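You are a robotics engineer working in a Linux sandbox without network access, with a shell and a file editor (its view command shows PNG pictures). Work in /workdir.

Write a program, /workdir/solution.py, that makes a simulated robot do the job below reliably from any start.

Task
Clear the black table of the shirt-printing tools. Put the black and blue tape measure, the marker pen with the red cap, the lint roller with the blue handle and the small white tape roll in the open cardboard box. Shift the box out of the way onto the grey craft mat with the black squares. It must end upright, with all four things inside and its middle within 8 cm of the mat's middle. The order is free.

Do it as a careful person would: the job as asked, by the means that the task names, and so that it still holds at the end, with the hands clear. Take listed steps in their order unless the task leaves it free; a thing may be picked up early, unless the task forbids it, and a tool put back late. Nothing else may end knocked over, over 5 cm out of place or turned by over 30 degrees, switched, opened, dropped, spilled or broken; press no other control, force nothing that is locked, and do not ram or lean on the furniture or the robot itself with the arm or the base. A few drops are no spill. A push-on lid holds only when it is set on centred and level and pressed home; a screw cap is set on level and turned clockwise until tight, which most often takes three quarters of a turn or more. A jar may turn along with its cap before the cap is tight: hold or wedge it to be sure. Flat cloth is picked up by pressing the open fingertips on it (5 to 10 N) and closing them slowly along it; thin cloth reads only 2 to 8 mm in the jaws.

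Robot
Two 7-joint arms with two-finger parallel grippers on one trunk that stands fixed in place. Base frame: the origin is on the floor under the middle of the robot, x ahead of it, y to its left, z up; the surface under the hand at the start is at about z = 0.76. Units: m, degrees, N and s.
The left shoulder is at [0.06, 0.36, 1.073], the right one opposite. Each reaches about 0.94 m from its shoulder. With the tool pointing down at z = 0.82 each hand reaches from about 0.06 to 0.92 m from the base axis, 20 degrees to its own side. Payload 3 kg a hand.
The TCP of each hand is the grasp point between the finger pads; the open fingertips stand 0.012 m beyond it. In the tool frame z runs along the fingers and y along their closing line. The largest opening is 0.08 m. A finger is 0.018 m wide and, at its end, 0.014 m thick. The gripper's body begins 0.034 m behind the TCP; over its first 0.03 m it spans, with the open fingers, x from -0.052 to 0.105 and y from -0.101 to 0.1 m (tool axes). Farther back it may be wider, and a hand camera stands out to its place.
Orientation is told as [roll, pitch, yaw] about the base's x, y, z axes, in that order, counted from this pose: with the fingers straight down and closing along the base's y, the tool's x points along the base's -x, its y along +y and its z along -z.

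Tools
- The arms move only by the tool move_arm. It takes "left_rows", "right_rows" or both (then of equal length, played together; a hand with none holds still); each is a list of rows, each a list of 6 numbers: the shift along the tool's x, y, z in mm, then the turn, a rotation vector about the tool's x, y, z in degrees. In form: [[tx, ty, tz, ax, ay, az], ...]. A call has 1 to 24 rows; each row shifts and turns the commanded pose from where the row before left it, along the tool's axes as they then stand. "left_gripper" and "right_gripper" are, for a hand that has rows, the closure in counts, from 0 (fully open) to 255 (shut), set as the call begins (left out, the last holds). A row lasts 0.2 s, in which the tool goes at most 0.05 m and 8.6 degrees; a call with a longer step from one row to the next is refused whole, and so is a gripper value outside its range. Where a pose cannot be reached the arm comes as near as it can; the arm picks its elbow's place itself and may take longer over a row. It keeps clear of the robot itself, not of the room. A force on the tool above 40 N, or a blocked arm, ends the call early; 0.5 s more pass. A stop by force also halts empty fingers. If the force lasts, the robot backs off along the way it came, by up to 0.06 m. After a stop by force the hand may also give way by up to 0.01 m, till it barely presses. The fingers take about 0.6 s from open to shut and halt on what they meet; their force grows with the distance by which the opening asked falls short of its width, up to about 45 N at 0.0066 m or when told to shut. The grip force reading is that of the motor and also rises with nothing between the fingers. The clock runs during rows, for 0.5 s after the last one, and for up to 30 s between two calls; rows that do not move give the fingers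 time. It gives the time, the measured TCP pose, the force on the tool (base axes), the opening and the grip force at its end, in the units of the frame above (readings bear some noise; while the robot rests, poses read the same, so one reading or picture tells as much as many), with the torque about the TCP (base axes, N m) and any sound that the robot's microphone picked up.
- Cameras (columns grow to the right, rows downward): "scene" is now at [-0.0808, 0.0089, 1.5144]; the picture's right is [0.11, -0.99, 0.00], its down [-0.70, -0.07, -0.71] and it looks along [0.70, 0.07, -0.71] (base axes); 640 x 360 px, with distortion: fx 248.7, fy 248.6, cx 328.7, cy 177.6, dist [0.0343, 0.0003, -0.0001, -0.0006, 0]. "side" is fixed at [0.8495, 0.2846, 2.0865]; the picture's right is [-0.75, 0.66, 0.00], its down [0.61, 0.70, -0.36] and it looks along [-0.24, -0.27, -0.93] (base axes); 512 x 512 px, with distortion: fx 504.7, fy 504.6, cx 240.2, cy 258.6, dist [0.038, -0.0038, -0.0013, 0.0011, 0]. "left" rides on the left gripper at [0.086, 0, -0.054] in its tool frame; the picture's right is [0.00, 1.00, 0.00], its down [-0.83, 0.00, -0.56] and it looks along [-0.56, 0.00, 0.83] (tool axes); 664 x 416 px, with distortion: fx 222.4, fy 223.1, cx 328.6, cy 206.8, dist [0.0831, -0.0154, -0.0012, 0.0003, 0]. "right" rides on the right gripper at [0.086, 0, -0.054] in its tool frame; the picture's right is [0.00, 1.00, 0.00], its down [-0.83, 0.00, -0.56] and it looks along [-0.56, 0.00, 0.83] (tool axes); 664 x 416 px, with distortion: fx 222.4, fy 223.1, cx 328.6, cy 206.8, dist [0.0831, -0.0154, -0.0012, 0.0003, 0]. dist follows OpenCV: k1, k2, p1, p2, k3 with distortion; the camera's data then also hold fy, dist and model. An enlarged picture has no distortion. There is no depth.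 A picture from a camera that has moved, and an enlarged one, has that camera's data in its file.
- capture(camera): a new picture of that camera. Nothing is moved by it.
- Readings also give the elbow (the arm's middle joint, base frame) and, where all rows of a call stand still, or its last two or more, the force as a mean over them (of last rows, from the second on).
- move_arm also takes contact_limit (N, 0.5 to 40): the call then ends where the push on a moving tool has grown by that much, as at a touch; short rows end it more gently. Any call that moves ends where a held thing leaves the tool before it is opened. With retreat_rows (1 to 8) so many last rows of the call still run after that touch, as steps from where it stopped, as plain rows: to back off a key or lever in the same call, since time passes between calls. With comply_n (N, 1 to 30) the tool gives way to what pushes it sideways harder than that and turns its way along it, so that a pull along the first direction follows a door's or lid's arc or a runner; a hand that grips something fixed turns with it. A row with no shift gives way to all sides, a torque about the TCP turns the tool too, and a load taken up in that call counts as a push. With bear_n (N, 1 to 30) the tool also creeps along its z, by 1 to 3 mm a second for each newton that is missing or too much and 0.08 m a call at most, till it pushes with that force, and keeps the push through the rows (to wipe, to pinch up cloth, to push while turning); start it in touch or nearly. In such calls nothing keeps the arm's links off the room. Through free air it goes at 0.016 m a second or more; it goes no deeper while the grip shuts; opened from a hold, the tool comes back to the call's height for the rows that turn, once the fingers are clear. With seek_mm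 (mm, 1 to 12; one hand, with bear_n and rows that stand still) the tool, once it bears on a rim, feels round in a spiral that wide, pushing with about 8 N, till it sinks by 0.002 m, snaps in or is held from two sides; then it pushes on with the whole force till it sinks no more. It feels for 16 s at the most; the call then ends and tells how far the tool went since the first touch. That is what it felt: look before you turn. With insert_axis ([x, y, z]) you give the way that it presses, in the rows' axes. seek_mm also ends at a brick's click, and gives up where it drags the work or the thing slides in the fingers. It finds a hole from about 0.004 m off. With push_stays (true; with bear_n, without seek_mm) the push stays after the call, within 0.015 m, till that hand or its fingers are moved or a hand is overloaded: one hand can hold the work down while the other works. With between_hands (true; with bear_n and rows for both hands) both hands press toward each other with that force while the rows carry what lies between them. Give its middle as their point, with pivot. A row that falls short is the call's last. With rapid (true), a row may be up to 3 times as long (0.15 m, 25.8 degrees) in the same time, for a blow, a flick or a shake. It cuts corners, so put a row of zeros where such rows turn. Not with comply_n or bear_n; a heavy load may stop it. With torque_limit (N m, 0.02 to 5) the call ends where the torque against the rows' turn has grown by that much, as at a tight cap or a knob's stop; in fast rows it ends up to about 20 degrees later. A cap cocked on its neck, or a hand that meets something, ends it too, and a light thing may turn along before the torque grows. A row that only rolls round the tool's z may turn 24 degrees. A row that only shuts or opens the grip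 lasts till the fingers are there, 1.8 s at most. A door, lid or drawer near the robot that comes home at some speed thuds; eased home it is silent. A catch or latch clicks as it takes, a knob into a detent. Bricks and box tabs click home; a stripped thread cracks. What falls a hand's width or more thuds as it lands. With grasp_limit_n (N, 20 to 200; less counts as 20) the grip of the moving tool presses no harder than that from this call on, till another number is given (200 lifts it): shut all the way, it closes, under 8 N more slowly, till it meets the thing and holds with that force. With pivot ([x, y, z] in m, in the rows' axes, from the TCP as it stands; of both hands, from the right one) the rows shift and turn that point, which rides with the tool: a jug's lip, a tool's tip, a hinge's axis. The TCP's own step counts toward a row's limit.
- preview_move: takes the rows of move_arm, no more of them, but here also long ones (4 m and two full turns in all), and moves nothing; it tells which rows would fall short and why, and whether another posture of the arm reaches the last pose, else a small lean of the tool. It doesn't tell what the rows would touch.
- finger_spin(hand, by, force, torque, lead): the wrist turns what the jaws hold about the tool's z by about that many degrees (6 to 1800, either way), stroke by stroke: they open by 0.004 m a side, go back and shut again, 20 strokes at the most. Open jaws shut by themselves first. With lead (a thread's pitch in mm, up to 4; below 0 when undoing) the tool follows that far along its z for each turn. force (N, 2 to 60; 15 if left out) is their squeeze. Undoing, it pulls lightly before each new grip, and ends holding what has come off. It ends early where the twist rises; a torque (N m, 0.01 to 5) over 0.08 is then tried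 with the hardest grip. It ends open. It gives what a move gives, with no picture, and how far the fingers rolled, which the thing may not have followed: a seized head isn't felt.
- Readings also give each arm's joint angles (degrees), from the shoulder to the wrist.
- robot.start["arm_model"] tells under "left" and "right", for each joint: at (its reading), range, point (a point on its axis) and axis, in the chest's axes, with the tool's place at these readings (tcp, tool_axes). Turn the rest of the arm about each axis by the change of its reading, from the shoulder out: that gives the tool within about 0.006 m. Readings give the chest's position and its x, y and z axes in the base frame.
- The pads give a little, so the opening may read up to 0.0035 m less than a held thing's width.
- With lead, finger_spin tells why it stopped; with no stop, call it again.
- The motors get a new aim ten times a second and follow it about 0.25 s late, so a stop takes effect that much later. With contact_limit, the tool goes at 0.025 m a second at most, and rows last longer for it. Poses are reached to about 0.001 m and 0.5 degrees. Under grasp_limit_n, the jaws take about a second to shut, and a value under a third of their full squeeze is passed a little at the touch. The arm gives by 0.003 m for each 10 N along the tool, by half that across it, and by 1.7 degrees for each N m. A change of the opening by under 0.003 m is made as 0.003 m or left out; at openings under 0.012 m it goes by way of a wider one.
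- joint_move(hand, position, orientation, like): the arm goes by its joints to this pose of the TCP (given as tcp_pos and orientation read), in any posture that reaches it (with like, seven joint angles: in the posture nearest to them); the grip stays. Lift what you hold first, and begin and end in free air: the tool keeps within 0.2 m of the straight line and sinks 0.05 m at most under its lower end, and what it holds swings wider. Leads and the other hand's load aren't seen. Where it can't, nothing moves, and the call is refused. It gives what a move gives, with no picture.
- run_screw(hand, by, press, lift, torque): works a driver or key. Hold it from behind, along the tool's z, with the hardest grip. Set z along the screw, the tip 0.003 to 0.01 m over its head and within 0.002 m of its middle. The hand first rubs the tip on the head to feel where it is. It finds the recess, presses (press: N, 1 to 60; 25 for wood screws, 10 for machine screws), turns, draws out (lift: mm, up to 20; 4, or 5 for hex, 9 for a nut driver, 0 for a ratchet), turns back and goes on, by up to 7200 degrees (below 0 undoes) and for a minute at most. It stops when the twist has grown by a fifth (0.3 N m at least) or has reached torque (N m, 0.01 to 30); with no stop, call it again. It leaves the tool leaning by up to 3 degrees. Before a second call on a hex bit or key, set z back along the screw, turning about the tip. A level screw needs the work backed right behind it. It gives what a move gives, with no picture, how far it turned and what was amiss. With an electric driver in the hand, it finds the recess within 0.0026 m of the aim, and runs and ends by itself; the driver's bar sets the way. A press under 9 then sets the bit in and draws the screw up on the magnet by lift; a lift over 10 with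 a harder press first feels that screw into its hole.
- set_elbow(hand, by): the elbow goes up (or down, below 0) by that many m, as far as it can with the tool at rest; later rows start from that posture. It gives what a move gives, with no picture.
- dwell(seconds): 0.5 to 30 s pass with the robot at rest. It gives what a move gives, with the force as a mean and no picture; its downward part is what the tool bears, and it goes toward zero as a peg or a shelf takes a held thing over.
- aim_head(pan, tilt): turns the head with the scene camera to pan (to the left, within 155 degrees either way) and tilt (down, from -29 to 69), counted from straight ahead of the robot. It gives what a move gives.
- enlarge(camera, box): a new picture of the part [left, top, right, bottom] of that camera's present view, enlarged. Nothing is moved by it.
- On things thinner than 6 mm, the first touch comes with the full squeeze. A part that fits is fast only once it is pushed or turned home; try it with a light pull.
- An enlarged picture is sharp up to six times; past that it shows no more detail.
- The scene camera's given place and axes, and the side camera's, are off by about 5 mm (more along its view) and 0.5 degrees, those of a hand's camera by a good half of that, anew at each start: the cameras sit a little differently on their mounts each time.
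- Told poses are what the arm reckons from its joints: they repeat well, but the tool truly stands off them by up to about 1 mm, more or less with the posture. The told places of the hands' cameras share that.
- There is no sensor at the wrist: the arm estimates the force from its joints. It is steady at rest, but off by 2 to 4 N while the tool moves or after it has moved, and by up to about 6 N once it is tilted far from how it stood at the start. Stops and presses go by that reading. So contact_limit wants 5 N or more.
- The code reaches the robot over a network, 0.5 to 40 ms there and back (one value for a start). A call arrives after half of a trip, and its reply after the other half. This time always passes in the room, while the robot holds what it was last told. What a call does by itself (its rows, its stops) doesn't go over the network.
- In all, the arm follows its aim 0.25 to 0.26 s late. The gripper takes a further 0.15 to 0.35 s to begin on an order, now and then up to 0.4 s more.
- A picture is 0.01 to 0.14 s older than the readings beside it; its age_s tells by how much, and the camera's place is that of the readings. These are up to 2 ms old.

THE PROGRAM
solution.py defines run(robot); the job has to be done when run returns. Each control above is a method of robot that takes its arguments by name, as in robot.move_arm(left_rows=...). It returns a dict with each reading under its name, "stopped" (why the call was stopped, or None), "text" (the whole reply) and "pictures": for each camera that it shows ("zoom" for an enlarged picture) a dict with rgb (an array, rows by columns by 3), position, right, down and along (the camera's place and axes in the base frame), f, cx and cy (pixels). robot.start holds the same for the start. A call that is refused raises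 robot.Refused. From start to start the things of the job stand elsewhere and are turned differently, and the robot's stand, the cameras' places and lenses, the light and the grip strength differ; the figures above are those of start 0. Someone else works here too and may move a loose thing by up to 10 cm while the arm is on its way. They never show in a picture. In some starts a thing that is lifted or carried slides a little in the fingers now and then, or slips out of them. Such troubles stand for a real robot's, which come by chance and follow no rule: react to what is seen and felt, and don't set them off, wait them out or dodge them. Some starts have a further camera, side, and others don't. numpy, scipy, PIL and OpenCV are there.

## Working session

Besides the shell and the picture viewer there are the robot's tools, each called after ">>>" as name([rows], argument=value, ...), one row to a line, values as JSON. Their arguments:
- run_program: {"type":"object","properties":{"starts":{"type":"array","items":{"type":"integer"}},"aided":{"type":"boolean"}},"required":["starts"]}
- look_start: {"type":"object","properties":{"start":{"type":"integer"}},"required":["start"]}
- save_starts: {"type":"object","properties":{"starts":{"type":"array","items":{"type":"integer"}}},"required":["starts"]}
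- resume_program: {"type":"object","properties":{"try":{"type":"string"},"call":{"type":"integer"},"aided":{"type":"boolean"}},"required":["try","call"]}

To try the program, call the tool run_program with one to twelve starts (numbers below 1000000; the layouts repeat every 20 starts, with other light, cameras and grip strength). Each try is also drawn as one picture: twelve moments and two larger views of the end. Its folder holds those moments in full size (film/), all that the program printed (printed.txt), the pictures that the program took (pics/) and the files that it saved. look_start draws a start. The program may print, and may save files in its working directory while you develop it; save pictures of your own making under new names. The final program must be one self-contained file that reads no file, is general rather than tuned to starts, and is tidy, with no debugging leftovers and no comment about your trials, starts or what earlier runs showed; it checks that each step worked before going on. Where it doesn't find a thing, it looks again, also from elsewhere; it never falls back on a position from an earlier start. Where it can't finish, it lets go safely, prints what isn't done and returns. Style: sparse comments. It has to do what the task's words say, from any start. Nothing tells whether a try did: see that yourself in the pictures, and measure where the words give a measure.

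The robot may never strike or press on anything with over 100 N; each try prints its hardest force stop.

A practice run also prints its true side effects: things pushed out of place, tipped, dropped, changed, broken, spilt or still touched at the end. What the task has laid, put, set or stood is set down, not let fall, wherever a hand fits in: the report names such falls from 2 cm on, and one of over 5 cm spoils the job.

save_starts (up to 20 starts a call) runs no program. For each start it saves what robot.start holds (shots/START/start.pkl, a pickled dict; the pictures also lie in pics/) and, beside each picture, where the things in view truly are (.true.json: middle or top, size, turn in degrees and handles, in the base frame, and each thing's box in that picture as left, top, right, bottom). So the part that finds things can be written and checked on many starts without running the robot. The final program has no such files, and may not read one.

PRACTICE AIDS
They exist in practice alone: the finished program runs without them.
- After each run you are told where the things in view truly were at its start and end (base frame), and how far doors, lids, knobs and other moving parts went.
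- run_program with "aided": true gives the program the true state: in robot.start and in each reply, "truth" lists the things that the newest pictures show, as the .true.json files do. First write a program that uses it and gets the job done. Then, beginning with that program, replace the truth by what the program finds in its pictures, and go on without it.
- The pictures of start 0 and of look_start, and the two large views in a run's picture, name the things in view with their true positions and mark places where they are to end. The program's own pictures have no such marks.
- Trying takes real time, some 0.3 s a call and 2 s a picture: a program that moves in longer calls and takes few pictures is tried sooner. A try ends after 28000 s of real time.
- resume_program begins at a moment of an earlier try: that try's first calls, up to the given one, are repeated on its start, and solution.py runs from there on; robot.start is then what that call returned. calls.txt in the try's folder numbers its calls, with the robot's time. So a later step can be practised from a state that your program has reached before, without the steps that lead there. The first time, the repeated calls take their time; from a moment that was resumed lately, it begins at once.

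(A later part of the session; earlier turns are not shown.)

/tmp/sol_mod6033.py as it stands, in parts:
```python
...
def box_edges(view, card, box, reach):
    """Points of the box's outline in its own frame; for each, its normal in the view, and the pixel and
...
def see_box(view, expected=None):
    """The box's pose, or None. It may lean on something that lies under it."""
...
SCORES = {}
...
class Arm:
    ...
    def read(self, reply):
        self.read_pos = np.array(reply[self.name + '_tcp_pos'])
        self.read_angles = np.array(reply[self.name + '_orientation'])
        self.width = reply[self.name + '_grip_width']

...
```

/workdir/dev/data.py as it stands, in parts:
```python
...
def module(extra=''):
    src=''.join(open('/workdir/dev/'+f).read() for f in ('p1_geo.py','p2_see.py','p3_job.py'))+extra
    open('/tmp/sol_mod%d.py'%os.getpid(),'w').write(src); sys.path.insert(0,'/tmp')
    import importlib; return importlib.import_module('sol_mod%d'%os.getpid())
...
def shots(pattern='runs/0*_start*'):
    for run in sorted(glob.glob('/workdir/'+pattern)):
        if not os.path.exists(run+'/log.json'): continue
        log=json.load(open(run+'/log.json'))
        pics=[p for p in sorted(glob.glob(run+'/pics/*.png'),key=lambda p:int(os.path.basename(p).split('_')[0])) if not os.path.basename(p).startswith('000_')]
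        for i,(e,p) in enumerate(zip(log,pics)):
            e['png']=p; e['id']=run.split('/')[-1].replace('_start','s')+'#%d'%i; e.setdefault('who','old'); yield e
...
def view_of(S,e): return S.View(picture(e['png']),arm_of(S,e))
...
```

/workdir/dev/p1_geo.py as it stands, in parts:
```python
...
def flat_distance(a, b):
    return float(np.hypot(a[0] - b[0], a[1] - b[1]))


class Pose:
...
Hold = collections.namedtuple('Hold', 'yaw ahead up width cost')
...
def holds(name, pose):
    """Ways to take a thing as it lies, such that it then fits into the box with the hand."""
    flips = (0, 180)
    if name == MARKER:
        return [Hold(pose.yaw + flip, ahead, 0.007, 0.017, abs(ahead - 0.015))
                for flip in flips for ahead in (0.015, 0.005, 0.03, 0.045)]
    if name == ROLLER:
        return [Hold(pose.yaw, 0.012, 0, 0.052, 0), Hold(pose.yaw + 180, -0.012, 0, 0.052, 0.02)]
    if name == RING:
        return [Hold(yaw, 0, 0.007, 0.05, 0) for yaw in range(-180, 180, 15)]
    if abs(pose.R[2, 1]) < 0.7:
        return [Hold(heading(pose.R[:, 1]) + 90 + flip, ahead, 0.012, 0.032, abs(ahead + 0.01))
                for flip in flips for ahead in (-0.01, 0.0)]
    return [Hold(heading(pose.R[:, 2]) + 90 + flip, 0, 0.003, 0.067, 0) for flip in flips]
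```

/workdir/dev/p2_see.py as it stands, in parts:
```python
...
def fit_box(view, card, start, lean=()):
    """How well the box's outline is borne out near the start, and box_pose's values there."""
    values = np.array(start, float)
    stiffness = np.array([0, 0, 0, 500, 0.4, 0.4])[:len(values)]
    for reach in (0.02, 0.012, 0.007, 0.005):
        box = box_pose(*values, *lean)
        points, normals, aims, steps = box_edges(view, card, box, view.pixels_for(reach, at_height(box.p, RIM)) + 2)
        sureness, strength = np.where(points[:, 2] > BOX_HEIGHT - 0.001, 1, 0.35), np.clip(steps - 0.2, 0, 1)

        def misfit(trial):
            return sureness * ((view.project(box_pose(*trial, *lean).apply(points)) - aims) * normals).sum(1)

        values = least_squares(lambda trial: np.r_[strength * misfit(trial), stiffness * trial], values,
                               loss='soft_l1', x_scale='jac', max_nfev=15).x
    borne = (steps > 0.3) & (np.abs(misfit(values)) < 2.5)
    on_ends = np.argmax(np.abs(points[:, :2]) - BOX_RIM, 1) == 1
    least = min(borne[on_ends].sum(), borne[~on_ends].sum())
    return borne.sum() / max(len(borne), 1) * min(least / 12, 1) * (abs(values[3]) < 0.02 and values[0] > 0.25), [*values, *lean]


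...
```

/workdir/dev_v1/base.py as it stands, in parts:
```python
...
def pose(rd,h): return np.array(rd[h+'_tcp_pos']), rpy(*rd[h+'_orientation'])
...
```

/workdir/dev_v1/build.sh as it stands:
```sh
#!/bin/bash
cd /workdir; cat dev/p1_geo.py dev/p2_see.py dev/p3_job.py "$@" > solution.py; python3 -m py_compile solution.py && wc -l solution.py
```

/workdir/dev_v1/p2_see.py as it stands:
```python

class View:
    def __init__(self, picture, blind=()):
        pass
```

```bash
cd /workdir && cat dev/p3_job.py
```

```text
# ---------------------------------------------------------------- arms

# The wrist may be this near to the shoulder and this far from it; beyond, the hand has to lean.
WRIST_SPAN = (0.235, 0.7)
LEANS = sorted((0.004 * abs(roll) + 0.0015 * abs(pitch), roll, pitch)
               for roll in range(-14, 15, 7) for pitch in range(-24, 37, 6))
USUAL_POSTURE = [0, -48, 0, 149, 0, 78, 0]
# The table ends at a wall to the left of the mat; higher up, a window sill juts out of it.
MAT_TO_WALL, SILL_DEPTH, SILL_Z = 0.6, 0.05, 0.93
Load = collections.namedtuple('Load', 'name pose width grasp')


class Arm:
    def __init__(self, robot, name, side):
        self.robot, self.name, self.side = robot, name, side
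        self.shoulder = np.add(robot.start['arm_model'][name]['point'][0], robot.start['chest position'])
        self.home = np.array([0.36, 0.42 * side, 1.14])
        self.load = None
        self.camera_shift = np.zeros(3)
        self.wall = np.inf
        self.read(robot.start)
        self.pos, self.angles = self.read_pos, self.read_angles

    def read(self, reply):
        self.read_pos = np.array(reply[self.name + '_tcp_pos'])
        self.read_angles = np.array(reply[self.name + '_orientation'])
        self.width = reply[self.name + '_grip_width']

    @property
    def frame(self):
        return Pose(self.read_pos, rotation(*self.read_angles))

    def wrist_span(self, frame):
        x, y, z = frame.inverse().apply(self.shoulder)
        return np.hypot(np.hypot(x, y) - 0.088, z - 0.207)

    def past_wall(self, frame):
        """How far the hand or the wrist would go into the wall or its sill."""
        _, y, z = frame.apply(np.outer([0.034, 0.1, 0.25], [0, 0, 1])).T
        return max(np.max(y + [0.115, 0.115, 0.08] + SILL_DEPTH * (z > SILL_Z)) - self.wall, 0)

    def reaches(self, frame, heights):
        clear_of_other_arm = self.side * frame.p[1] > -0.15 or frame.p[0] > 0.55
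        return clear_of_other_arm and all(WRIST_SPAN[0] <= self.wrist_span(pose) <= WRIST_SPAN[1]
                                          and not self.past_wall(pose) for pose in map(frame.backed_to, heights))

    def within_reach(self, point, angles=(0, 0, 0)):
        frame = Pose(point, rotation(*angles))
        outward = at_height(frame.p - self.shoulder, 0) / flat_distance(frame.p, self.shoulder)
        for _ in range(8):
            span = self.wrist_span(frame)
            frame.p += outward * (np.clip(span, *WRIST_SPAN) - span)
            frame.p[1] -= self.past_wall(frame)
        return frame.p

    def wrist_yaw(self, point, yaw):
        """The same yaw, counted as the wrist's range allows it at that point, or None."""
        middle = heading(point - self.shoulder) - 45 * self.side
        turn = wrap(yaw - middle)
        return middle + turn if abs(turn) < 145 else None

    def send(self, rows, **options):
        reply = self.robot.move_arm(**{self.name + '_rows': rows}, **options)
        self.read(reply)
        return not reply['stopped']

    def follow(self, path, length, angles, step, touch, opening):
        """Moves along path(0..1) and turns on the way; False if it was stopped or fell short."""
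        angles = self.angles if angles is None else np.array(angles, float)
        count = int(np.ceil(max(length / step, np.linalg.norm(angles - self.angles) / 7.5, 1)))
        points, turns = [path(k / count) for k in range(count + 1)], np.linspace(self.angles, angles, count + 1)
        axes = [rotation(*turn) @ TOOL_DOWN for turn in turns]
        rows = [np.r_[1000 * axes[k].T @ (points[k + 1] - points[k]),
                      Rotation.from_matrix(axes[k].T @ axes[k + 1]).as_rotvec(degrees=True)].tolist()
                for k in range(count)]
        options = {} if touch is None else {'contact_limit': touch}
        if opening is not None:
            options[self.name + '_gripper'] = self.counts(opening)
        for first in range(0, count, 24):
            last = min(first + 24, count)
            free = self.send(rows[first:last], **options)
            self.pos, self.angles = points[last], turns[last]
            lag = wrap(self.read_angles - self.angles)
            if not free or np.linalg.norm(self.read_pos - self.pos) > 0.005 or np.abs(lag).max() > 2.5:
                self.pos, self.angles = self.read_pos, self.angles + lag
                return False
        return True

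    def move(self, goal, angles=None, step=0.04, touch=None, opening=None):
        start, shift = self.pos, goal - self.pos
        return self.follow(lambda share: start + share * shift, np.linalg.norm(shift), angles, step, touch, opening)

    def to_height(self, z, **options):
        """Moves along the fingers to that height."""
        return self.move(Pose(self.pos, rotation(*self.angles)).backed_to(z).p, **options)

    def swing(self, goal, angles, opening):
        """Rises above the box and swings round the shoulder to the goal, or as near as the arm reaches."""
        if self.pos[2] < TRAVEL_Z - 0.02 and not self.to_height(TRAVEL_Z, step=0.03):
            return False
        start, end = [np.array([np.hypot(x, y), np.arctan2(y, x), z])
                      for x, y, z in (self.pos - self.shoulder, self.within_reach(goal, angles) - self.shoulder)]

        def arc(share):
            radius, bearing, z = start + share * (end - start)
            return self.shoulder + [radius * np.cos(bearing), radius * np.sin(bearing), z]

        length = np.linalg.norm((end - start) * [1, max(start[0], end[0]), 1])
        return self.follow(arc, length, angles, 0.04, None, opening)

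    def travel(self, goal, angles, opening=None):
        """As swing; an arm that falls short is brought into its usual posture and tries once more."""
        if self.swing(goal, angles, opening):
            return True
        if (self.load and not self.still_holds()) or self.pos[2] < TRAVEL_Z - 0.02:
            return False
        try:
            self.read(self.robot.joint_move(hand=self.name, position=self.home.tolist(), orientation=[0, 0, 0],
                                            like=USUAL_POSTURE))
        except self.robot.Refused:
            return False
        self.pos, self.angles = self.read_pos, self.read_angles
        return self.swing(goal, angles, opening)

    @staticmethod
    def counts(opening):
        return int(round(255 * np.clip(1 - opening / FULL_OPENING, 0, 1)))

    def grip(self, opening):
        self.send([[0.0] * 6], **{self.name + '_gripper': self.counts(opening)})
        if self.width < min(opening, FULL_OPENING) - 0.004:
            self.send([[0.0] * 6] * 3)

    def still_holds(self):
        if self.load and self.width < self.load.width / 2:
            self.load = None
        return self.load is not None

    def park(self):
        if np.linalg.norm(self.pos - self.home) > 0.02:
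            self.travel(self.home, (0, 0, 0))

    def put_back(self):
        """Sets the load down where it was taken from; it is held on to if it does not get down there."""
        grasp = self.load.grasp
        if self.travel(grasp.frame.backed_to(TRAVEL_Z).p, grasp.angles):
            self.move(grasp.frame.p, step=0.005, touch=8)
            if self.pos[2] < grasp.frame.p[2] + 0.02:
                self.grip(grasp.opening)
                self.load = None


# ---------------------------------------------------------------- the job

ROLLER_ANGLE = 46.5
# The hand's angle to the box and its share of the play, across and along, at each thing's usual place.
USUAL_PLACE = {RING: (-30, (1, 1)), MARKER: (0, (1, -1)), ROLLER: (-ROLLER_ANGLE, (0, 1)), MEASURE: (180, (-1, -1))}
# The flat things are then pushed to the box's ends, from the first share to the second.
SWEEP = {RING: ((-1, -1), (1, 1)), MARKER: ((-1, 1), (-1, -1))}
# Points that the camera is brought over to see the table.
NEAR_TABLE = [(0.365, 0.26), (0.365, -0.24)]
WHOLE_TABLE = [(0.33, 0.0), (0.6, 0.45), (0.33, 0.5), (0.33, -0.48), (0.8, 0.3), (0.6, -0.3)]
BOX_GRIP_DEPTH = 0.027
BOX_LIFT = 0.035


class Job:
    def __init__(self, robot):
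        self.robot = robot
        self.left, self.right = self.arms = Arm(robot, 'left', 1), Arm(robot, 'right', -1)
        self.mat = self.box = None
        self.loose = {}
        self.packed = {}
        self.failed = collections.defaultdict(list)

    def use(self, arm):
        for other in self.arms:
            if other is not arm:
                other.park()
        return arm

    def free_arm_for(self, point):
        free = [arm for arm in self.arms if not arm.still_holds()]
        return self.use(min(free, key=lambda arm: flat_distance(point, arm.shoulder) - 0.06 * arm.side))

    # ---- looking

    def look(self, arm):
        return View(self.robot.capture(camera=arm.name)['pictures'][arm.name], arm)

    def look_over(self, point, facing_robot=False):
        """A view from straight above the point, or from as near as the arm gets."""
        arm = self.free_arm_for(point)
        angles = (0, 25, 0)
        if facing_robot or point[0] > 0.55:
            angles = (0, 14, arm.side * max(-180, arm.side * heading(point - arm.shoulder[:2]) - 185))
        arm.travel(at_height(point, 1.17) - rotation(*angles) @ CAMERA_IN_HAND, angles, opening=FULL_OPENING)
        return self.look(arm)

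    def note_things(self, view, names):
        """Takes in where this view shows the named things; gives the names of those that it shows."""
        expected = {**self.loose, **{name: self.box @ local for name, local in self.packed.items()}}
        seen = {name: pose for name, pose in see_things(view, self.box, expected).items() if name in names}
        for name, pose in seen.items():
            local = self.box.inverse() @ pose
            if np.all(np.abs(local.p[:2]) < BOX_INNER) and pose.p[2] < RIM:
                self.packed[name] = local
                self.loose.pop(name, None)
            else:
                self.loose[name] = pose
                self.packed.pop(name, None)
        return set(seen)

    def missing(self, names=ORDER):
        return [name for name in names if name not in self.loose and name not in self.packed]

    def unpacked(self):
        return [name for name in ORDER if name not in self.packed]

    def survey(self, points=NEAR_TABLE):
        for point in points:
            self.note_things(self.look_over(point), ORDER)

    def search(self, names=ORDER):
        """Looks in and round the box and all over the table until none of these things is missing."""
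        beside = [(-0.2, 0), (0, 0), (0, 0.22), (0, -0.22), (0.15, 0), (0.05, 0.08), (-0.05, -0.08)]
        for point in [self.box.p[:2] + offset for offset in beside] + NEAR_TABLE + WHOLE_TABLE:
            if self.missing(names):
                self.note_things(self.look_over(point), self.unpacked())

    def find_mat(self):
        for arm, position, yaw in ((self.left, (0.62, 0.14, 1.15), 0), (self.right, (0.6, -0.1, 1.2), 20),
                                   (self.left, (0.55, 0.35, 1.25), -20)):
            self.use(arm).travel(position, (0, 0, yaw), opening=FULL_OPENING)
            view = self.look(arm)
            self.box = self.box or see_box(view)
            mat = see_mat(view, self.box)
            if mat is not None:
                self.mat = mat
                self.left.wall = min(self.left.wall, mat[1] + MAT_TO_WALL)
                return
        raise GiveUp('the mat was not found')

    def find_box(self):
        """Measures the box from above, after a search if it is not where it was."""
        for point in ([self.box.p[:2]] if self.box else []) + [(0.5, 0.1), (0.7, 0.1)] + NEAR_TABLE + WHOLE_TABLE:
            for _ in range(3):
                view = self.look_over(point, facing_robot=True)
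                box = see_box(view)
                if box is None:
                    break
                self.box = box
                if flat_distance(box.p, point) < 0.04:
                    return view
                point = box.p[:2]
        raise GiveUp('the box was not found')

    def adjust_camera(self, arm):
        """Sights the box from opposite sides; the two places differ by twice the camera's offset on its mount."""
        sighted = []
        for yaw in sorted((0, -180 * arm.side), key=lambda yaw: abs(yaw - arm.angles[2])):
            point = at_height(self.box.p, BOX_VIEW_Z) + rotation(yaw=yaw) @ [0.027, 0, 0]
            if not self.use(arm).travel(point, (0, 0, yaw), opening=FULL_OPENING):
                return
            sighted.append(see_box(self.look(arm), self.box))
        if all(sighted) and flat_distance(sighted[0].p, sighted[1].p) < 0.022:
            shift = at_height(sighted[0].p - sighted[1].p, 0) / 2
            arm.camera_shift = arm.camera_shift + arm.frame.R.T @ shift
            self.box = Pose(sighted[1].p + shift, sighted[1].R)

    # ---- shifting the box

    def obstacles(self, but=None):
        return [columns(name, pose) for name, pose in self.loose.items() if name != but]

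    def box_route(self, start, end):
        """The way points of the box's middle, a short step apart, and how high it has to be carried."""
        def way_by(corner):
            return np.vstack([np.linspace(a, b, int(flat_distance(a, b) / 0.06) + 2)[1:]
                              for a, b in ((start, corner), (corner, end))])

        tall = [thing for thing in self.obstacles() if thing[:, 2].max() > TABLE + BOX_LIFT - 0.01]
        least = min(gap_beside_box(start, tall) - 0.002, 0.015)
        for corner in ((start + end) / 2, np.array([end[0], start[1]]), np.array([start[0], end[1]])):
            way = np.vstack([np.linspace(start, corner, 10), np.linspace(corner, end, 10)])
            if min(gap_beside_box(point, tall) for point in way) >= least:
                return way_by(corner), BOX_LIFT
        return way_by((start + end) / 2), np.vstack(tall)[:, 2].max() - TABLE + 0.02

    def take_box(self, arm):
        """Grips the box by the middle of its near wall."""
        for z in (TRAVEL_Z, RIM + 0.03):
            tcp = self.box.apply([-BOX_WALL[0] - 0.001, 0, BOX_HEIGHT - BOX_GRIP_DEPTH])
            angles = (0, 0, self.box.yaw - 90 * arm.side)
            above = arm.within_reach(at_height(tcp, z + tcp[2] + BOX_GRIP_DEPTH - RIM))
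            if not (arm.travel if z == TRAVEL_Z else arm.move)(above, angles, opening=0.07):
                return False
        box = see_box(self.look(arm), self.box)
        if box is None or flat_distance(box.p, self.box.p) > 0.025:
            return False
        if not arm.move(tcp, step=0.004, touch=8):
            if arm.pos[2] > tcp[2] + 0.015:
                return False
            arm.to_height(arm.pos[2] + 0.004)
        arm.grip(0)
        return 0.006 < arm.width < 0.022

    def carry_box(self, arm, goal):
        """Lifts the gripped box and sets it down square at the goal, or sooner if it slides in the fingers."""
        firm, to_wall = arm.width - 0.004, np.array([-BOX_WALL[0] - 0.004, 0])
        way, lift = self.box_route(self.box.p[:2], goal)
        rest = RIM - BOX_GRIP_DEPTH + 0.001
        going = arm.to_height(rest + lift, step=0.01)
        for point in way:
            tcp = arm.within_reach(at_height(point + to_wall, rest + lift))
            going = going and arm.width > firm and arm.move(tcp, (0, 0, -90 * arm.side), step=0.02)
        if arm.width > 0.003:
            arm.to_height(rest, step=0.003, touch=8)
        self.box = Pose.level(at_height(arm.pos[:2] - to_wall, TABLE), 0)

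    def bring_box(self, goal, tolerance):
        for _ in range(10):
            arm = self.free_arm_for(self.box.p)
            if self.take_box(arm):
                self.carry_box(arm, goal)
            arm.grip(0.07)
            view = self.find_box()
            if flat_distance(self.box.p, goal) < tolerance:
                return view
        raise GiveUp('the box could not be shifted')

    def loading_spot(self, names, least_shift=0.0):
        """The clear place for the box, near the mat's edge, at which most of these things can be loaded."""
        usual = np.array([self.mat[0] - MAT_HALF[0] - 0.04, 0.02])
        offsets = sorted(itertools.product(np.arange(-2, 5) * 0.04, np.arange(-4, 7) * 0.04), key=np.linalg.norm)
        best = (), None
        for spot in usual + np.array(offsets):
            box = Pose.level(at_height(spot, TABLE), 0)
            if (spot[1] < self.mat[1] - 0.27 or gap_beside_box(spot, self.obstacles()) < 0.025
                    or not any(self.can_load(arm, box) for arm in self.arms)
                    or flat_distance(spot, self.box.p) < least_shift):
                continue
            loadable = tuple(any(grasp.gap > 0.008 for grasp in self.grasps(name, box, [])) for name in names)
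            if best[1] is None or loadable > best[0]:
                best = loadable, spot
            if all(loadable):
                break
        if best[1] is None:
            raise GiveUp('there is no room for the box')
        return best[1]

    # ---- picking up

    @staticmethod
    def can_load(arm, box):
        return flat_distance(box.p, arm.shoulder) < 0.745

    def grasps(self, name, box, others, arms=None):
        """Every grasp that an arm can make and then bring into this box, with the least lean."""
        pose, obstacles = self.loose[name], [box_columns(box)]
        for arm in [arm for arm in arms or self.arms if self.can_load(arm, box)]:
            for hold, (spare, dearer) in itertools.product(holds(name, pose), ((0.03, 0), (0.014, 0.02))):
                yaw = arm.wrist_yaw(pose.p, hold.yaw)
                if yaw is None:
                    continue
                opening = min(hold.width + spare, FULL_OPENING)
                hand, point = hand_columns(opening), Pose.level(pose.p, yaw).apply([hold.ahead, 0, 0])
                for lean_cost, roll, pitch in LEANS:
                    frame = Pose(point, rotation(roll, pitch, yaw))
                    lowest = (frame.apply(hand[:, :3])[:, 2] - hand[:, 3] * np.sin(np.radians(frame.tilt))).min()
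                    up = max(hold.up, TABLE + 0.002 - lowest)
                    frame = frame.backed_to(point[2] + up)
                    if up < hold.up + 0.006 and arm.reaches(frame, np.linspace(frame.p[2], TRAVEL_Z, 7)):
                        gap = min(clearance(hand, frame.backed_to(z), obstacles) for z in (frame.p[2], RIM - 0.05))
                        if gap > 0.002:
                            gap = min(gap, clearance(hand, frame, others), 0.012)
                            cost = hold.cost + dearer + lean_cost + 5 * (up - hold.up) - 8 * gap
                            yield Grasp(arm, frame, (roll, pitch, yaw), hold.width, opening, gap, cost)
                        break

    def plan_grasp(self, name, ready_arm=None):
        """The best grasp, or None; an arm that is ready over the thing turns as little as it can."""
        def cost(grasp):
            arm, yaw = grasp.arm, grasp.angles[2]
            turn = abs(yaw - arm.angles[2]) / 2e3 if ready_arm else abs(yaw + 30 * arm.side) / 2e4
            across = max(0, 0.1 - arm.side * grasp.frame.p[1]) - 0.08 * arm.side
            repeats = sum(old.arm is arm and flat_distance(old.frame.p, grasp.frame.p) < 0.01
                          and abs(old.angles[2] - yaw) < 20 for old in self.failed[name])
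            return grasp.cost + turn + 0.5 * across + 0.04 * repeats

        grasps = self.grasps(name, self.box, self.obstacles(but=name), ready_arm and [ready_arm])
        return min(grasps, key=cost, default=None)

    def sight_grasp(self, arm, name):
        """Looks afresh at the thing under the hand and plans anew; None if it is gone or hemmed in."""
        if name not in self.note_things(self.look(arm), list(self.loose)):
            del self.loose[name]
        return self.plan_grasp(name, arm) if name in self.loose else None

    def pick(self, name, grasp):
        arm = self.use(grasp.arm)
        if not arm.camera_shift.any():
            self.adjust_camera(arm)
        # Seen from the side, a thing shows more of itself than from straight above.
        sides = grasp.frame.backed_to(TRAVEL_Z).apply([[0, -0.08, 0], [0, 0.08, 0]])
        aside = min(sides, key=lambda point: abs(flat_distance(point, arm.shoulder) - 0.5))
        arm.travel(at_height(aside, TRAVEL_Z), grasp.angles, opening=FULL_OPENING)
        grasp = self.sight_grasp(arm, name)
        if grasp is None:
            return False
        hover = grasp.frame.p[2] + 0.07
        if not (arm.travel(grasp.frame.backed_to(TRAVEL_Z).p, grasp.angles, opening=grasp.opening)
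                and arm.to_height(hover, step=0.03)):
            return False
        grasp = self.sight_grasp(arm, name)
        if grasp is None:
            return False
        above = grasp.frame.backed_to(hover).p
        if flat_distance(above, arm.pos) > 0.025 or np.abs(grasp.angles - arm.angles).max() > 20:
            return False
        if not arm.move(above, grasp.angles, opening=grasp.opening):
            return False
        if not arm.move(grasp.frame.p, step=0.005, touch=10):
            if arm.pos[2] > grasp.frame.p[2] + 0.004:
                return False
            arm.to_height(arm.pos[2] + 0.003)
        in_hand = Pose(arm.read_pos, rotation(0, *arm.read_angles[1:])).inverse() @ self.loose[name]
        in_hand.p[1] = 0
        arm.grip(0)
        if abs(arm.width - grasp.width) > 0.007:
            arm.grip(grasp.opening)
            return False
        del self.loose[name]
        arm.load = Load(name, in_hand, arm.width, grasp)
        arm.to_height(TRAVEL_Z, step=0.025)
        return True

    # ---- packing

    def in_box(self, xy, z):
        return at_height(self.box.apply(at_height(xy, 0)), z)

    def plan_place(self, arm, blocked):
        """The hand's angle to the box and the TCP's spot in it that leave the load most room, or None."""
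        name = arm.load.name
        load = columns(name, arm.load.pose, -1)
        moving = np.vstack([hand_columns(arm.load.width + 0.008), load])
        z = FLOOR - TABLE - min(load[:, 2].min(), -0.012)
        obstacles = [columns(other, pose) for other, pose in self.packed.items()]
        angles = (-ROLLER_ANGLE, ROLLER_ANGLE) if name == ROLLER else (-30, -15, 0, 15, 30)
        best = -np.inf, None
        for angle in (angle + flip for angle in angles for flip in (0, 180)):
            room, yaw = Room(moving, angle), arm.wrist_yaw(self.box.p, self.box.yaw + angle)
            if yaw is None or room.play.min() < -0.002:
                continue
            for share in itertools.product((-1, 0, 1), repeat=2):
                spot = at_height(room.spot(share), z)
                if not (arm.reaches(Pose.level(self.in_box(spot, 0), 0), [FLOOR, RIM - 0.05])
                        and arm.reaches(Pose.level(self.in_box(room.middle, 0), 0), [RIM + 0.06])):
                    continue
                usual = (angle, share) == USUAL_PLACE[name]
                frame = Pose.level(spot, angle)
                worth = min(clearance(moving, frame, obstacles), 0.008) - propped_height(moving, frame, obstacles)
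                worth += 0.008 * usual + 0.1 * min(room.play.min(), 0.008) - 0.01 * blocked.count(angle)
                if worth > best[0]:
                    best = worth, Place(angle, yaw, room, spot, usual)
        return best[1]

    def lower_into_box(self, arm, place):
        middle, angles = place.room.middle, (0, 0, place.yaw)
        if arm.load.name == ROLLER:
            # The roller passes the rim more lengthwise than the hand behind it can.
            entry = (0, 0, place.yaw + np.sign(wrap(place.angle, 180)) * 12)
            if not (arm.move(self.in_box(middle, RIM + 0.06), entry) and arm.to_height(RIM - 0.022, step=0.005, touch=8)):
                return False
        inside = (arm.move(self.in_box(middle, min(arm.pos[2], RIM + 0.07)), angles)
                  and arm.to_height(RIM - 0.05, step=0.005, touch=8)
                  and arm.move(self.in_box(place.spot, RIM - 0.05), step=0.01))
        if not inside:
            return False
        # A load that was taken aslant meets the floor early and is then pressed level.
        rest = FLOOR + arm.load.grasp.frame.p[2] - TABLE
        if not arm.to_height(rest, step=0.004, touch=8) and arm.pos[2] > rest + 0.008 and arm.still_holds():
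            arm.to_height(rest, step=0.002, touch=8)
        return arm.pos[2] < rest + 0.03

    def sweep(self, arm, angle, start, end):
        """Pushes a flat thing to the box's end with the back of a finger, to leave the middle free."""
        room = Room(hand_columns(0), angle)
        over, low = FLOOR + 0.04, FLOOR + 0.0165
        if arm.to_height(over) and arm.move(self.in_box(room.spot(start), over), step=0.01, opening=0):
            arm.grip(0)
            if arm.to_height(low, step=0.004, touch=8) and arm.move(self.in_box(room.spot(end), low), step=0.005, touch=12):
                arm.grip(0.07)

    def set_down(self, arm, place):
        name = arm.load.name
        if self.lower_into_box(arm, place) and arm.still_holds():
            self.packed[name] = self.box.inverse() @ arm.frame @ arm.load.pose
            arm.grip(arm.load.width + 0.012)
            arm.load = None
            if place.usual and name in SWEEP:
                self.sweep(arm, place.angle, *SWEEP[name])
        if arm.pos[2] < RIM - 0.045:
            arm.to_height(RIM - 0.05, step=0.015)
            arm.move(self.in_box(place.room.middle, RIM - 0.05), step=0.01)
        arm.to_height(TRAVEL_Z, step=0.025)

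    def stow(self, arm):
        blocked = []
        for _ in range(7):
            if not arm.still_holds():
                break
            place = self.plan_place(arm, blocked)
            if place is None:
                self.bring_box(self.loading_spot([]), 0.03)
                continue
            over = self.in_box(place.room.middle, BOX_VIEW_Z)
            if not (self.use(arm).travel(over, (0, 0, place.yaw)) and arm.still_holds()):
                continue
            box = see_box(self.look(arm), self.box)
            if box is None or flat_distance(box.p, self.box.p) > 0.02:
                self.find_box()
                continue
            self.box = box
            place = self.plan_place(arm, blocked) or place
            self.set_down(arm, place)
            blocked.append(place.angle)
        if arm.still_holds():
            self.use(arm).put_back()
        if arm.still_holds():
            raise GiveUp('a thing could not be set down')
        arm.travel(at_height(arm.pos, BOX_VIEW_Z), (0, 0, arm.angles[2]), opening=FULL_OPENING)
        view = self.look(arm)
        self.box = see_box(view, self.box) or self.box
        self.note_things(view, ORDER)

    def load_next(self):
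        """One step towards an empty table; False if none is left to take."""
        names = sorted(self.loose, key=lambda name: (len(self.failed[name]) // 3, ORDER.index(name)))
        for least_gap in (-0.001, -np.inf):
            for name in names:
                grasp = self.plan_grasp(name)
                if grasp is None:
                    spot = self.loading_spot([name] + [other for other in names if other != name], least_shift=0.03)
                    if any(self.grasps(name, Pose.level(at_height(spot, TABLE), 0), [])):
                        self.bring_box(spot, 0.02)
                        return True
                elif grasp.gap > least_gap:
                    if self.pick(name, grasp):
                        self.stow(grasp.arm)
                    else:
                        self.failed[name].append(grasp)
                    return True
        return False

    def pack(self):
        for _ in range(2):
            for _ in range(30):
                self.search()
                if not self.load_next():
                    break
            if not self.missing():
                return
            # What is still missing may be hidden by the box.
            self.bring_box(self.loading_spot([], least_shift=0.15), 0.05)

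    def deliver(self):
        """Shifts the box to the middle of the mat; gives a view of it there."""
        self.find_mat()
        self.find_box()
        for _ in range(3):
            view = self.bring_box(self.mat, 0.05)
            mat = see_mat(view, self.box)
            if mat is None or flat_distance(self.box.p, mat) < 0.06:
                return view
            self.mat = mat
        raise GiveUp('the box did not get to the middle of the mat')

    def do(self):
        self.find_mat()
        self.find_box()
        self.survey()
        # The tall things could be in the box's way; the flat ones may lie under it.
        self.search([ROLLER, MEASURE])
        for _ in range(2):
            spot = self.loading_spot([name for name in ORDER if name in self.loose])
            self.note_things(self.bring_box(spot, 0.03), ORDER)
            self.pack()
            if len(self.note_things(self.deliver(), ORDER)) < len(ORDER):
                self.survey([spot] + NEAR_TABLE)
            if not self.loose:
                return

    def let_go(self):
        for arm in self.arms:
            if arm.still_holds():
                self.use(arm).put_back()
            arm.park()


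def run(robot):
    job = Job(robot)
    try:
        job.do()
    except (GiveUp, robot.Refused) as reason:
        print('Not done: the box is not on the mat;', reason)
    for name in job.unpacked():
        print('Not done: the', name, 'is not in the box')
    job.let_go()
```

```bash
cd /workdir && cat dev/data.py && cat dev/t_box.py && cat dev/hook_log.py && cat dev/build.sh && ls runs && nproc
```

```text
import json,glob,os,cv2,numpy as np,types,sys
def module(extra=''):
    src=''.join(open('/workdir/dev/'+f).read() for f in ('p1_geo.py','p2_see.py','p3_job.py'))+extra
    open('/tmp/sol_mod%d.py'%os.getpid(),'w').write(src); sys.path.insert(0,'/tmp')
    import importlib; return importlib.import_module('sol_mod%d'%os.getpid())
def picture(png):
    d=json.load(open(png[:-4]+'.json')); d['rgb']=cv2.imread(png)[:,:,::-1].copy(); return d
def shots(pattern='runs/0*_start*'):
    for run in sorted(glob.glob('/workdir/'+pattern)):
        if not os.path.exists(run+'/log.json'): continue
        log=json.load(open(run+'/log.json'))
        pics=[p for p in sorted(glob.glob(run+'/pics/*.png'),key=lambda p:int(os.path.basename(p).split('_')[0])) if not os.path.basename(p).startswith('000_')]
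        for i,(e,p) in enumerate(zip(log,pics)):
            e['png']=p; e['id']=run.split('/')[-1].replace('_start','s')+'#%d'%i; e.setdefault('who','old'); yield e
def arm_of(S,e):
    a=types.SimpleNamespace(width=e['width'],frame=S.Pose(e['tcp'],S.rotation(*e['rpy'])),load=None,camera_shift=np.array(e.get('shift',[0,0,0.])),name=e['hand'])
    if e['load'] and e['width']>0.008: a.load=types.SimpleNamespace(name=e['load'][0],pose=S.Pose(e['load'][1],np.array(e['load'][2])))
    return a
def view_of(S,e): return S.View(picture(e['png']),arm_of(S,e))
def true_box(S,e):
    t=e['truth'].get('open cardboard box')
    if not t: return None
    R=S.rotation(pitch=t['tilt'] if t['tilt']>1 else -0.6*t['tilt'],yaw=S.wrap(t['yaw']+90,180))
    return S.Pose(np.array(t['centre'])+R@[0.003,0.002,-0.08],R)
def true_pose(S,e,n):
    t=e['truth'].get(n)
    if not t or 'yaw' not in t: return None
    R=S.rotation(yaw=t['yaw']); h=t['foot_top_z'][1]-t['foot_top_z'][0]
    if n==S.MEASURE and h<0.05: R=R@S.rotation(roll=90)
    if n==S.RING and h>0.04: R=R@S.rotation(roll=90)
    return S.Pose(t['centre'],R)
def box_hull(S,box):
    return box.apply(np.vstack([S.outline(S.BOX_RIM,S.BOX_HEIGHT,1),S.outline(S.BOX_WALL,0,1),S.outline(S.BOX_RIM+0.014,0.065,1)]))
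import sys; sys.path.insert(0,'/workdir/dev')
import os; os.environ['OMP_NUM_THREADS']=os.environ['OPENBLAS_NUM_THREADS']='1'
from data import *
import pickle,time,multiprocessing as mp
cv2.setNumThreads(1)
S=module()
def one(e):
    v=view_of(S,e); T=true_box(S,e); prior=None
    if e['box'] and e['who'].split('<')[0] in('take_box','stow'): prior=S.Pose(e['box'][0],np.array(e['box'][1]))
    t=time.time(); P=S.see_box(v,prior); t=time.time()-t
    sc,B=S.SCORES['box']; who=e['who'].replace('<<module>','')
    if who.startswith('stow'): who+=' '+str(e['load'] and e['load'][0])
    return dict(id=e['id'],who=who,score=sc,P=(B.p,B.R),T=T and (T.p,T.R),seen=P is not None,t=t,tilted=S.SCORES['tilted'][1],hand=e['hand'],rpy=e['rpy'])
if __name__=='__main__':
    L=[e for p in sys.argv[1:] for e in shots(p)]
    with mp.Pool(2) as p: R=p.map(one,L,chunksize=4)
    pickle.dump(R,open('/tmp/box.pkl','wb')); np.set_printoptions(precision=2,suppress=True,linewidth=200)
    print('time',np.percentile([r['t'] for r in R],[50,100]))
    for r in R:
        P=S.Pose(*r['P']); r['d']=999; r['dy']=0; r['dt']=0
        if r['T']:
            T=S.Pose(*r['T']); r['v']=(P.apply([0,0,.08])-T.apply([0,0,.08]))[:2]*1000; r['d']=np.linalg.norm(r['v']); r['dy']=abs(S.wrap(P.yaw-T.yaw,180)); r['dt']=abs(P.tilt-T.tilt)
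    for w in dict.fromkeys(r['who'] for r in R):
        G=[r for r in R if r['who']==w]; ok=[r for r in G if r['seen'] and r['d']<15]
        print(w,len(G),'ok',len(ok))
        if ok: print('   score',np.percentile([r['score'] for r in ok],[0,10,50]),'d',np.percentile([r['d'] for r in ok],[50,90,100]),'mean',np.mean([r['v'] for r in ok],0),'yaw',np.percentile([r['dy'] for r in ok],[50,100]),'tilt',np.percentile([r['dt'] for r in ok],[50,90,100]))
        print('   false',[(r['id'],round(r['score'],2),round(r['d'])) for r in G if r['seen'] and r['d']>=15][:8])
        if not w.startswith(('sight','old')): print('   missed',[(r['id'],round(r['score'],2),round(r['d'])) for r in G if not r['seen']][:8])


# ======== dev hooks: logging
import json, inspect
LOG=[]
def _who():
    return '<'.join([f.function for f in inspect.stack()[2:8] if f.function not in('move','to_height','travel','follow','look','_look','run','do')][:2])
def _pose(p): return None if p is None else [p.p.tolist(),p.R.tolist()]
def _look(self, arm):
    r=self.robot.capture(camera=arm.name)
    T={t['name']:t for t in r.get('truth',[]) if 'yaw' in t or t['name']=='sticky roll'}
    LOG.append(dict(who=_who(),hand=arm.name,tcp=arm.read_pos.tolist(),rpy=arm.read_angles.tolist(),width=arm.width,shift=arm.camera_shift.tolist(),box=_pose(self.box),
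        loose={k:_pose(v) for k,v in self.loose.items()},packed={k:_pose(v) for k,v in self.packed.items()},
        load=arm.load and [arm.load.name,arm.load.pose.p.tolist(),arm.load.pose.R.tolist()],truth=T))
    json.dump(LOG,open('log.json','w'))
    LOGF.write(f"   look #{len(LOG)-1} {_who()}\n")
    v=View(r['pictures'][arm.name],arm); v.truth=T
    return v
Job.look=_look
def send(self,rows,**o):
    reply=self.robot.move_arm(**{self.name+'_rows':rows},**o); self.read(reply)
    who=_who(); short=[l[:150] for l in reply['text'].split('\n') if 'out of reach' in l or 'sound' in l]
    LOGF.write(f"{reply['clock']} {who} {self.name} {len(rows)} {o} {self.read_pos} {self.read_angles.tolist()} w={self.width} F={reply[self.name+'_wrist_force']} q={[round(x) for x in reply[self.name+'_joint angles']]} {(reply['stopped'] or '')[:90]} {short or ''}\n"); LOGF.flush()
    if reply['stopped'] or short: print(reply['clock'],who,self.load and self.load.name,self.read_pos,self.width,(reply['stopped'] or '').split(': ',1)[-1][:28],short or '')
    return not reply['stopped']
Arm.send=send
LOGF=open('moves.txt','w')

_see_things,_see_box=see_things,see_box
def see_things(view,box,expected):
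    seen=_see_things(view,box,expected); out=[]
    for n in ORDER:
        sc,P=SCORES[n]; t=view.truth.get(n); d=flat_distance(P.p,t['centre'])*1000 if P and t else -1
        out.append(f"{n[:6]} {sc:.2f}{'*' if n in seen else ''} d{d:.0f}")
        if n in seen and view.truth and (d>20 or d<0): print('look',len(LOG)-1,'WRONG',out[-1])
    LOGF.write('      '+' | '.join(out)+'\n'); return seen
def see_box(view,expected=None):
    b=_see_box(view,expected); sc,P=SCORES['box']; t=view.truth.get('open cardboard box')
    d=((P.apply([-0.003,-0.002,0.08])-t['centre'])[:2]*1000).round(1) if t else None
    LOGF.write(f"      box {sc:.2f} {d} yaw {P.yaw:.1f} tilt {P.tilt:.1f} true {t and (t['yaw'],t['tilt'])}\n")
    if b is None or (t and np.linalg.norm(d)>13): print('look',len(LOG)-1,LOG[-1]['who'],'BOX',round(sc,2),d)
    return b
#!/bin/bash
cd /workdir
if [ $# -eq 0 ]; then cat dev/p1_geo.py dev/p2_see.py dev/p3_job.py | grep -v SCORES > solution.py
else cat dev/p1_geo.py dev/p2_see.py dev/p3_job.py "$@" > solution.py; fi
python3 -m py_compile solution.py && wc -l solution.py && md5sum solution.py
002_start2
003_start2
004_start1
005_start13
006_start0
007_start1
007_start2
007_start3
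007_start4
007_start5
007_start6
008_start2
009_start3
010_start10
010_start16
010_start2
010_start5
011_start1
011_start11
011_start22
011_start6
011_start8
011_start9
012_start12
012_start14
012_start15
012_start7
013_start17
013_start18
013_start19
014_start20
014_start21
014_start23
014_start24
014_start25
014_start26
014_start28
014_start29
014_start30
014_start31
014_start33
014_start36
015_start12
015_start17
015_start20
015_start24
015_start7
016_start12
017_start40
017_start41
017_start42
017_start43
017_start44
017_start45
017_start46
017_start47
017_start48
017_start49
017_start50
017_start51
2
```

```bash
cd /workdir && cat > dev/t_flip.py <<'EOF'
import sys; sys.path.insert(0,'/workdir/dev')
from data import *
S=module()
np.set_printoptions(precision=3,suppress=True,linewidth=200)
for e in shots('runs/01*_start*'):
    if e['who'].startswith('stow') and e['load'] and e['load'][0]==S.ROLLER and e['width']>0.03:
        flipped=e['load'][2][0][0]<0
        if not flipped: print(e['id'],'normal'); continue
        v=view_of(S,e); prior=S.Pose(e['box'][0],np.array(e['box'][1]))
        S.see_box(v,prior); sc,B=S.SCORES['box']; card,box=S.SCORES['card']
        pts,n,aims,steps=S.box_edges(v,card,box,6)
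        on_ends=np.argmax(np.abs(pts[:,:2])-S.BOX_RIM,1)==1
        print(e['id'],e['png'][-25:],'FLIPPED',round(sc,2),len(pts),(steps>.3).sum(),'ends',(steps[on_ends]>.3).sum(),'sides',(steps[~on_ends]>.3).sum(),S.flat_distance(B.p,prior.p))
EOF
python3 dev/t_flip.py
```

```text
010s10#18 normal
010s16#16 normal
010s2#35 start2/pics/187_right.png FLIPPED 0.92 22 22 ends 11 sides 11 0.0019580392261829105
010s5#16 normal
011s1#19 normal
011s11#16 normal
011s22#18 normal
011s6#28 normal
011s8#16 normal
011s9#18 normal
012s12#18 normal
012s14#21 normal
012s15#18 normal
012s7#18 normal
014s20#18 normal
014s21#18 normal
014s23#18 normal
014s24#18 normal
014s25#22 normal
014s26#24 normal
014s28#31 normal
014s29#22 normal
014s30#17 normal
014s31#18 normal
014s33#18 normal
014s36#18 normal
017s40#21 normal
017s41#19 normal
017s42#18 normal
017s43#18 normal
017s44#19 normal
017s45#20 normal
017s46#35 tart46/pics/200_right.png FLIPPED 0.63 19 19 ends 9 sides 10 0.0008611794068214288
017s46#37 tart46/pics/209_right.png FLIPPED 0.47 20 19 ends 9 sides 10 0.0030379081474069323
017s46#39 tart46/pics/218_right.png FLIPPED 0.63 20 20 ends 9 sides 11 0.0026321973526010397
017s46#41 tart46/pics/227_right.png FLIPPED 0.45 20 20 ends 9 sides 11 0.0031397623052230256
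017s46#43 tart46/pics/236_right.png FLIPPED 0.63 20 20 ends 9 sides 11 0.003354974867127335
017s46#45 tart46/pics/245_right.png FLIPPED 0.63 20 20 ends 9 sides 11 0.0017562472517225435
017s46#47 tart46/pics/254_right.png FLIPPED 0.63 18 18 ends 8 sides 10 0.003324508028897953
017s46#60 normal
017s47#29 tart47/pics/174_right.png FLIPPED 1.0 27 27 ends 13 sides 14 0.001304900703516227
017s48#18 normal
017s49#19 normal
017s50#18 normal
017s51#18 normal
```

```bash
cd /workdir && python3 - <<'EOF'
import re
p='dev/p2_see.py'; s=open(p).read()
old="""    least = min(borne[on_ends].sum(), borne[~on_ends].sum())
    return borne.sum() / max(len(borne), 1) * min(least / 12, 1) * (abs(values[3]) < 0.02 and values[0] > 0.25), [*values, *lean]
"""
new="""    support = min(borne[on_ends].sum(), borne[~on_ends].sum()) / (7 if len(lean) else 12)
    possible = abs(values[3]) < 0.02 and values[0] > 0.25
    return borne.sum() / max(len(borne), 1) * min(support, 1) * possible, [*values, *lean]
"""
assert old in s; s=s.replace(old,new); open(p,'w').write(s)
p='dev/p1_geo.py'; s=open(p).read()
old="Hold(pose.yaw + 180, -0.012, 0, 0.052, 0.02)"; assert old in s
s=s.replace(old,"Hold(pose.yaw + 180, -0.012, 0, 0.052, 0.03)"); open(p,'w').write(s)
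EOF
python3 dev/t_flip.py | grep FLIP; grep -h -A3 "left the tool\|has left" runs/017_*/moves.txt | cut -c1-330 | head -60
```

```text
010s2#35 start2/pics/187_right.png FLIPPED 1.0 22 22 ends 11 sides 11 0.0019580392261829105
017s46#35 tart46/pics/200_right.png FLIPPED 0.95 19 19 ends 9 sides 10 0.0008611794068214288
017s46#37 tart46/pics/209_right.png FLIPPED 0.81 20 19 ends 9 sides 10 0.0030379081474069323
017s46#39 tart46/pics/218_right.png FLIPPED 0.95 20 20 ends 9 sides 11 0.0026321973526010397
017s46#41 tart46/pics/227_right.png FLIPPED 0.77 20 20 ends 9 sides 11 0.0031397623052230256
017s46#43 tart46/pics/236_right.png FLIPPED 0.95 20 20 ends 9 sides 11 0.003354974867127335
017s46#45 tart46/pics/245_right.png FLIPPED 0.95 20 20 ends 9 sides 11 0.0017562472517225435
017s46#47 tart46/pics/254_right.png FLIPPED 0.95 18 18 ends 8 sides 10 0.003324508028897953
017s47#29 tart47/pics/174_right.png FLIPPED 1.0 27 27 ends 13 sides 14 0.001304900703516227
134.4 pick<load_next left 10 {} [0.3785 0.1715 0.9352] [-0.3, -0.1, 12.2] w=0.0 F=[-0.4, -1.1, 1.2] q=[23, -18, 9, 160, 5, 37, 39] stopped in row 7 (left hand): the held thing left the tool; the commanded pose is now the  
135.7 swing<stow left 3 {} [0.3782 0.1721 1.0101] [-0.2, -0.1, 12.2] w=0.0 F=[-0.4, -0.7, 0.1] q=[23, -27, 8, 156, 5, 51, 39]  
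137.1 swing<stow left 2 {'left_gripper': 0} [0.3778 0.1716 1.07  ] [0.0, 0.1, 12.1] w=0.0799 F=[0.5, -0.6, 0.9] q=[22, -32, 8, 150, 5, 62, 39]  
   look #14 stow<load_next
--
80.7 swing<stow left 16 {} [0.5272 0.3345 1.0311] [0.3, 0.1, -30.0] w=0.0 F=[-0.1, 0.7, 0.0] q=[6, -11, -3, 137, -1, 54, -26] stopped in row 6 (left hand): the held thing left the tool; the commanded pose is now the  
82.0 swing<stow left 1 {'left_gripper': 0} [0.5271 0.3341 1.0699] [0.1, 0.0, -30.0] w=0.08 F=[-0.4, -0.6, 0.8] q=[6, -14, -3, 134, -1, 60, -26]  
   look #11 stow<load_next
      box 0.99 [ 1.  -0.7] yaw 0.4 tilt 0.0 true (-90.0, 1)
--
152.8 pick<load_next left 10 {} [0.3959 0.1136 0.8824] [0.1, -0.2, -154.0] w=0.0 F=[-0.3, 0.9, -0.2] q=[13, -1, 24, 153, 2, 28, -119] stopped in row 5 (left hand): the held thing left the tool; the commanded pose is now the  
154.4 swing<stow left 5 {} [0.3958 0.1142 1.01  ] [0.1, -0.1, -154.0] w=0.0 F=[-1.6, 1.2, -1.4] q=[16, -19, 21, 148, 9, 51, -125]  
155.8 swing<stow left 2 {'left_gripper': 0} [0.3956 0.1131 1.07  ] [-0.2, 0.2, -154.0] w=0.0796 F=[0.7, 0.4, -0.2] q=[16, -24, 19, 142, 8, 61, -125]  
   look #18 stow<load_next
--
247.5 swing<stow left 11 {} [ 0.482  -0.0035  1.0373] [-0.1, -0.1, -69.6] w=0.0 F=[0.0, 0.2, 0.0] q=[-23, 8, 66, 119, -9, 58, -23] stopped in row 6 (left hand): the held thing left the tool; the commanded pose is now the  
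248.7 swing<stow left 1 {'left_gripper': 0} [ 0.4812 -0.0031  1.0698] [-0.1, 0.0, -69.6] w=0.08 F=[-0.2, 1.1, -0.8] q=[-25, 4, 67, 117, -4, 62, -26]  
   look #27 stow<load_next
      box 0.99 [ 2.5 -0.5] yaw -0.4 tilt 0.0 true (-91.0, 1)
--
495.7 pick<load_next right 9 {} [0.5224 0.1035 0.8857] [-0.3, 0.1, 109.6] w=0.0006 F=[0.3, 0.3, -0.8] q=[48, 31, -4, 103, 2, 46, -66] stopped in row 5 (right hand): the held thing left the tool; the commanded pose is now the 
497.2 swing<stow right 5 {} [0.5216 0.1034 1.0105] [-0.3, 0.1, 109.6] w=0.0 F=[0.4, -0.5, 1.1] q=[48, 21, -3, 99, 1, 60, -65]  
498.1 swing<stow right 2 {'right_gripper': 0} [0.5222 0.1035 1.0705] [0.2, -0.1, 109.6] w=0.0796 F=[1.0, -0.3, -1.9] q=[47, 19, -2, 93, 1, 68, -65]  
   look #52 stow<load_next
--
516.7 swing<stow right 21 {} [0.5716 0.0802 1.0236] [0.3, 0.1, 72.7] w=0.0136 F=[0.5, 1.5, -0.5] q=[48, 25, -9, 92, 4, 64, -35] stopped in row 5 (right hand): the held thing left the tool; the commanded pose is now the 
518.1 swing<stow right 2 {'right_gripper': 0} [0.5711 0.08   1.0698] [-0.1, 0.0, 72.7] w=0.0796 F=[0.2, 0.8, -0.7] q=[48, 23, -9, 88, 4, 70, -34]  
   look #55 stow<load_next
      box 1.00 [1.1 0.2] yaw -0.1 tilt 0.0 true (-90.0, 0)
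--
112.9 lower_into_box<set_down left 22 {'contact_limit': 8} [0.7052 0.0438 0.8447] [-0.1, -0.1, -29.7] w=0.0396 F=[0.2, 0.0, 0.2] q=[24, 46, 2, 85, -2, 50, -2] stopped in row 7 (left hand): the held thing left the tool; the commanded pose is now the  
118.3 lower_into_box<set_down left 24 {'contact_limit': 8} [0.7057 0.0437 0.7988] [0.0, -0.2, -29.7] w=0.0 F=[-1.1, 0.7, 4.9] q=[24, 50, 2, 83, -2, 46, -2]  
119.5 lower_into_box<set_down left 7 {'contact_limit': 8} [0.706  0.0435 0.799 ] [0.0, -0.1, -29.7] w=0.0 F=[-1.0, -0.4, 2.3] q=[24, 50, 2, 83, -2, 46, -2] stopped in row 4 (left hand): the force on the tool changed by as much as was asked; the c 
121.0 set_down<stow left 5 {} [0.705  0.0438 0.8697] [-0.1, -0.1, -29.7] w=0.0 F=[-1.1, 0.3, 0.1] q=[24, 43, 3, 85, -2, 52, -2]  
--
190.6 swing<stow left 11 {} [0.525  0.     1.0428] [0.0, -0.1, -64.4] w=0.0053 F=[0.8, 1.2, 0.4] q=[27, 8, 12, 112, -2, 59, -25] stopped in row 7 (left hand): the held thing left the tool; the commanded pose is now the  
191.9 swing<stow left 1 {'left_gripper': 0} [5.2500e-01 2.0000e-04 1.0697e+00] [0.1, -0.2, -64.4] w=0.0799 F=[0.5, 1.2, 0.6] q=[27, 7, 12, 110, -2, 63, -26]  
   look #20 stow<load_next
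      box 0.95 [-1.  -2.2] yaw 0.3 tilt 0.0 true (-90.0, 1)
```

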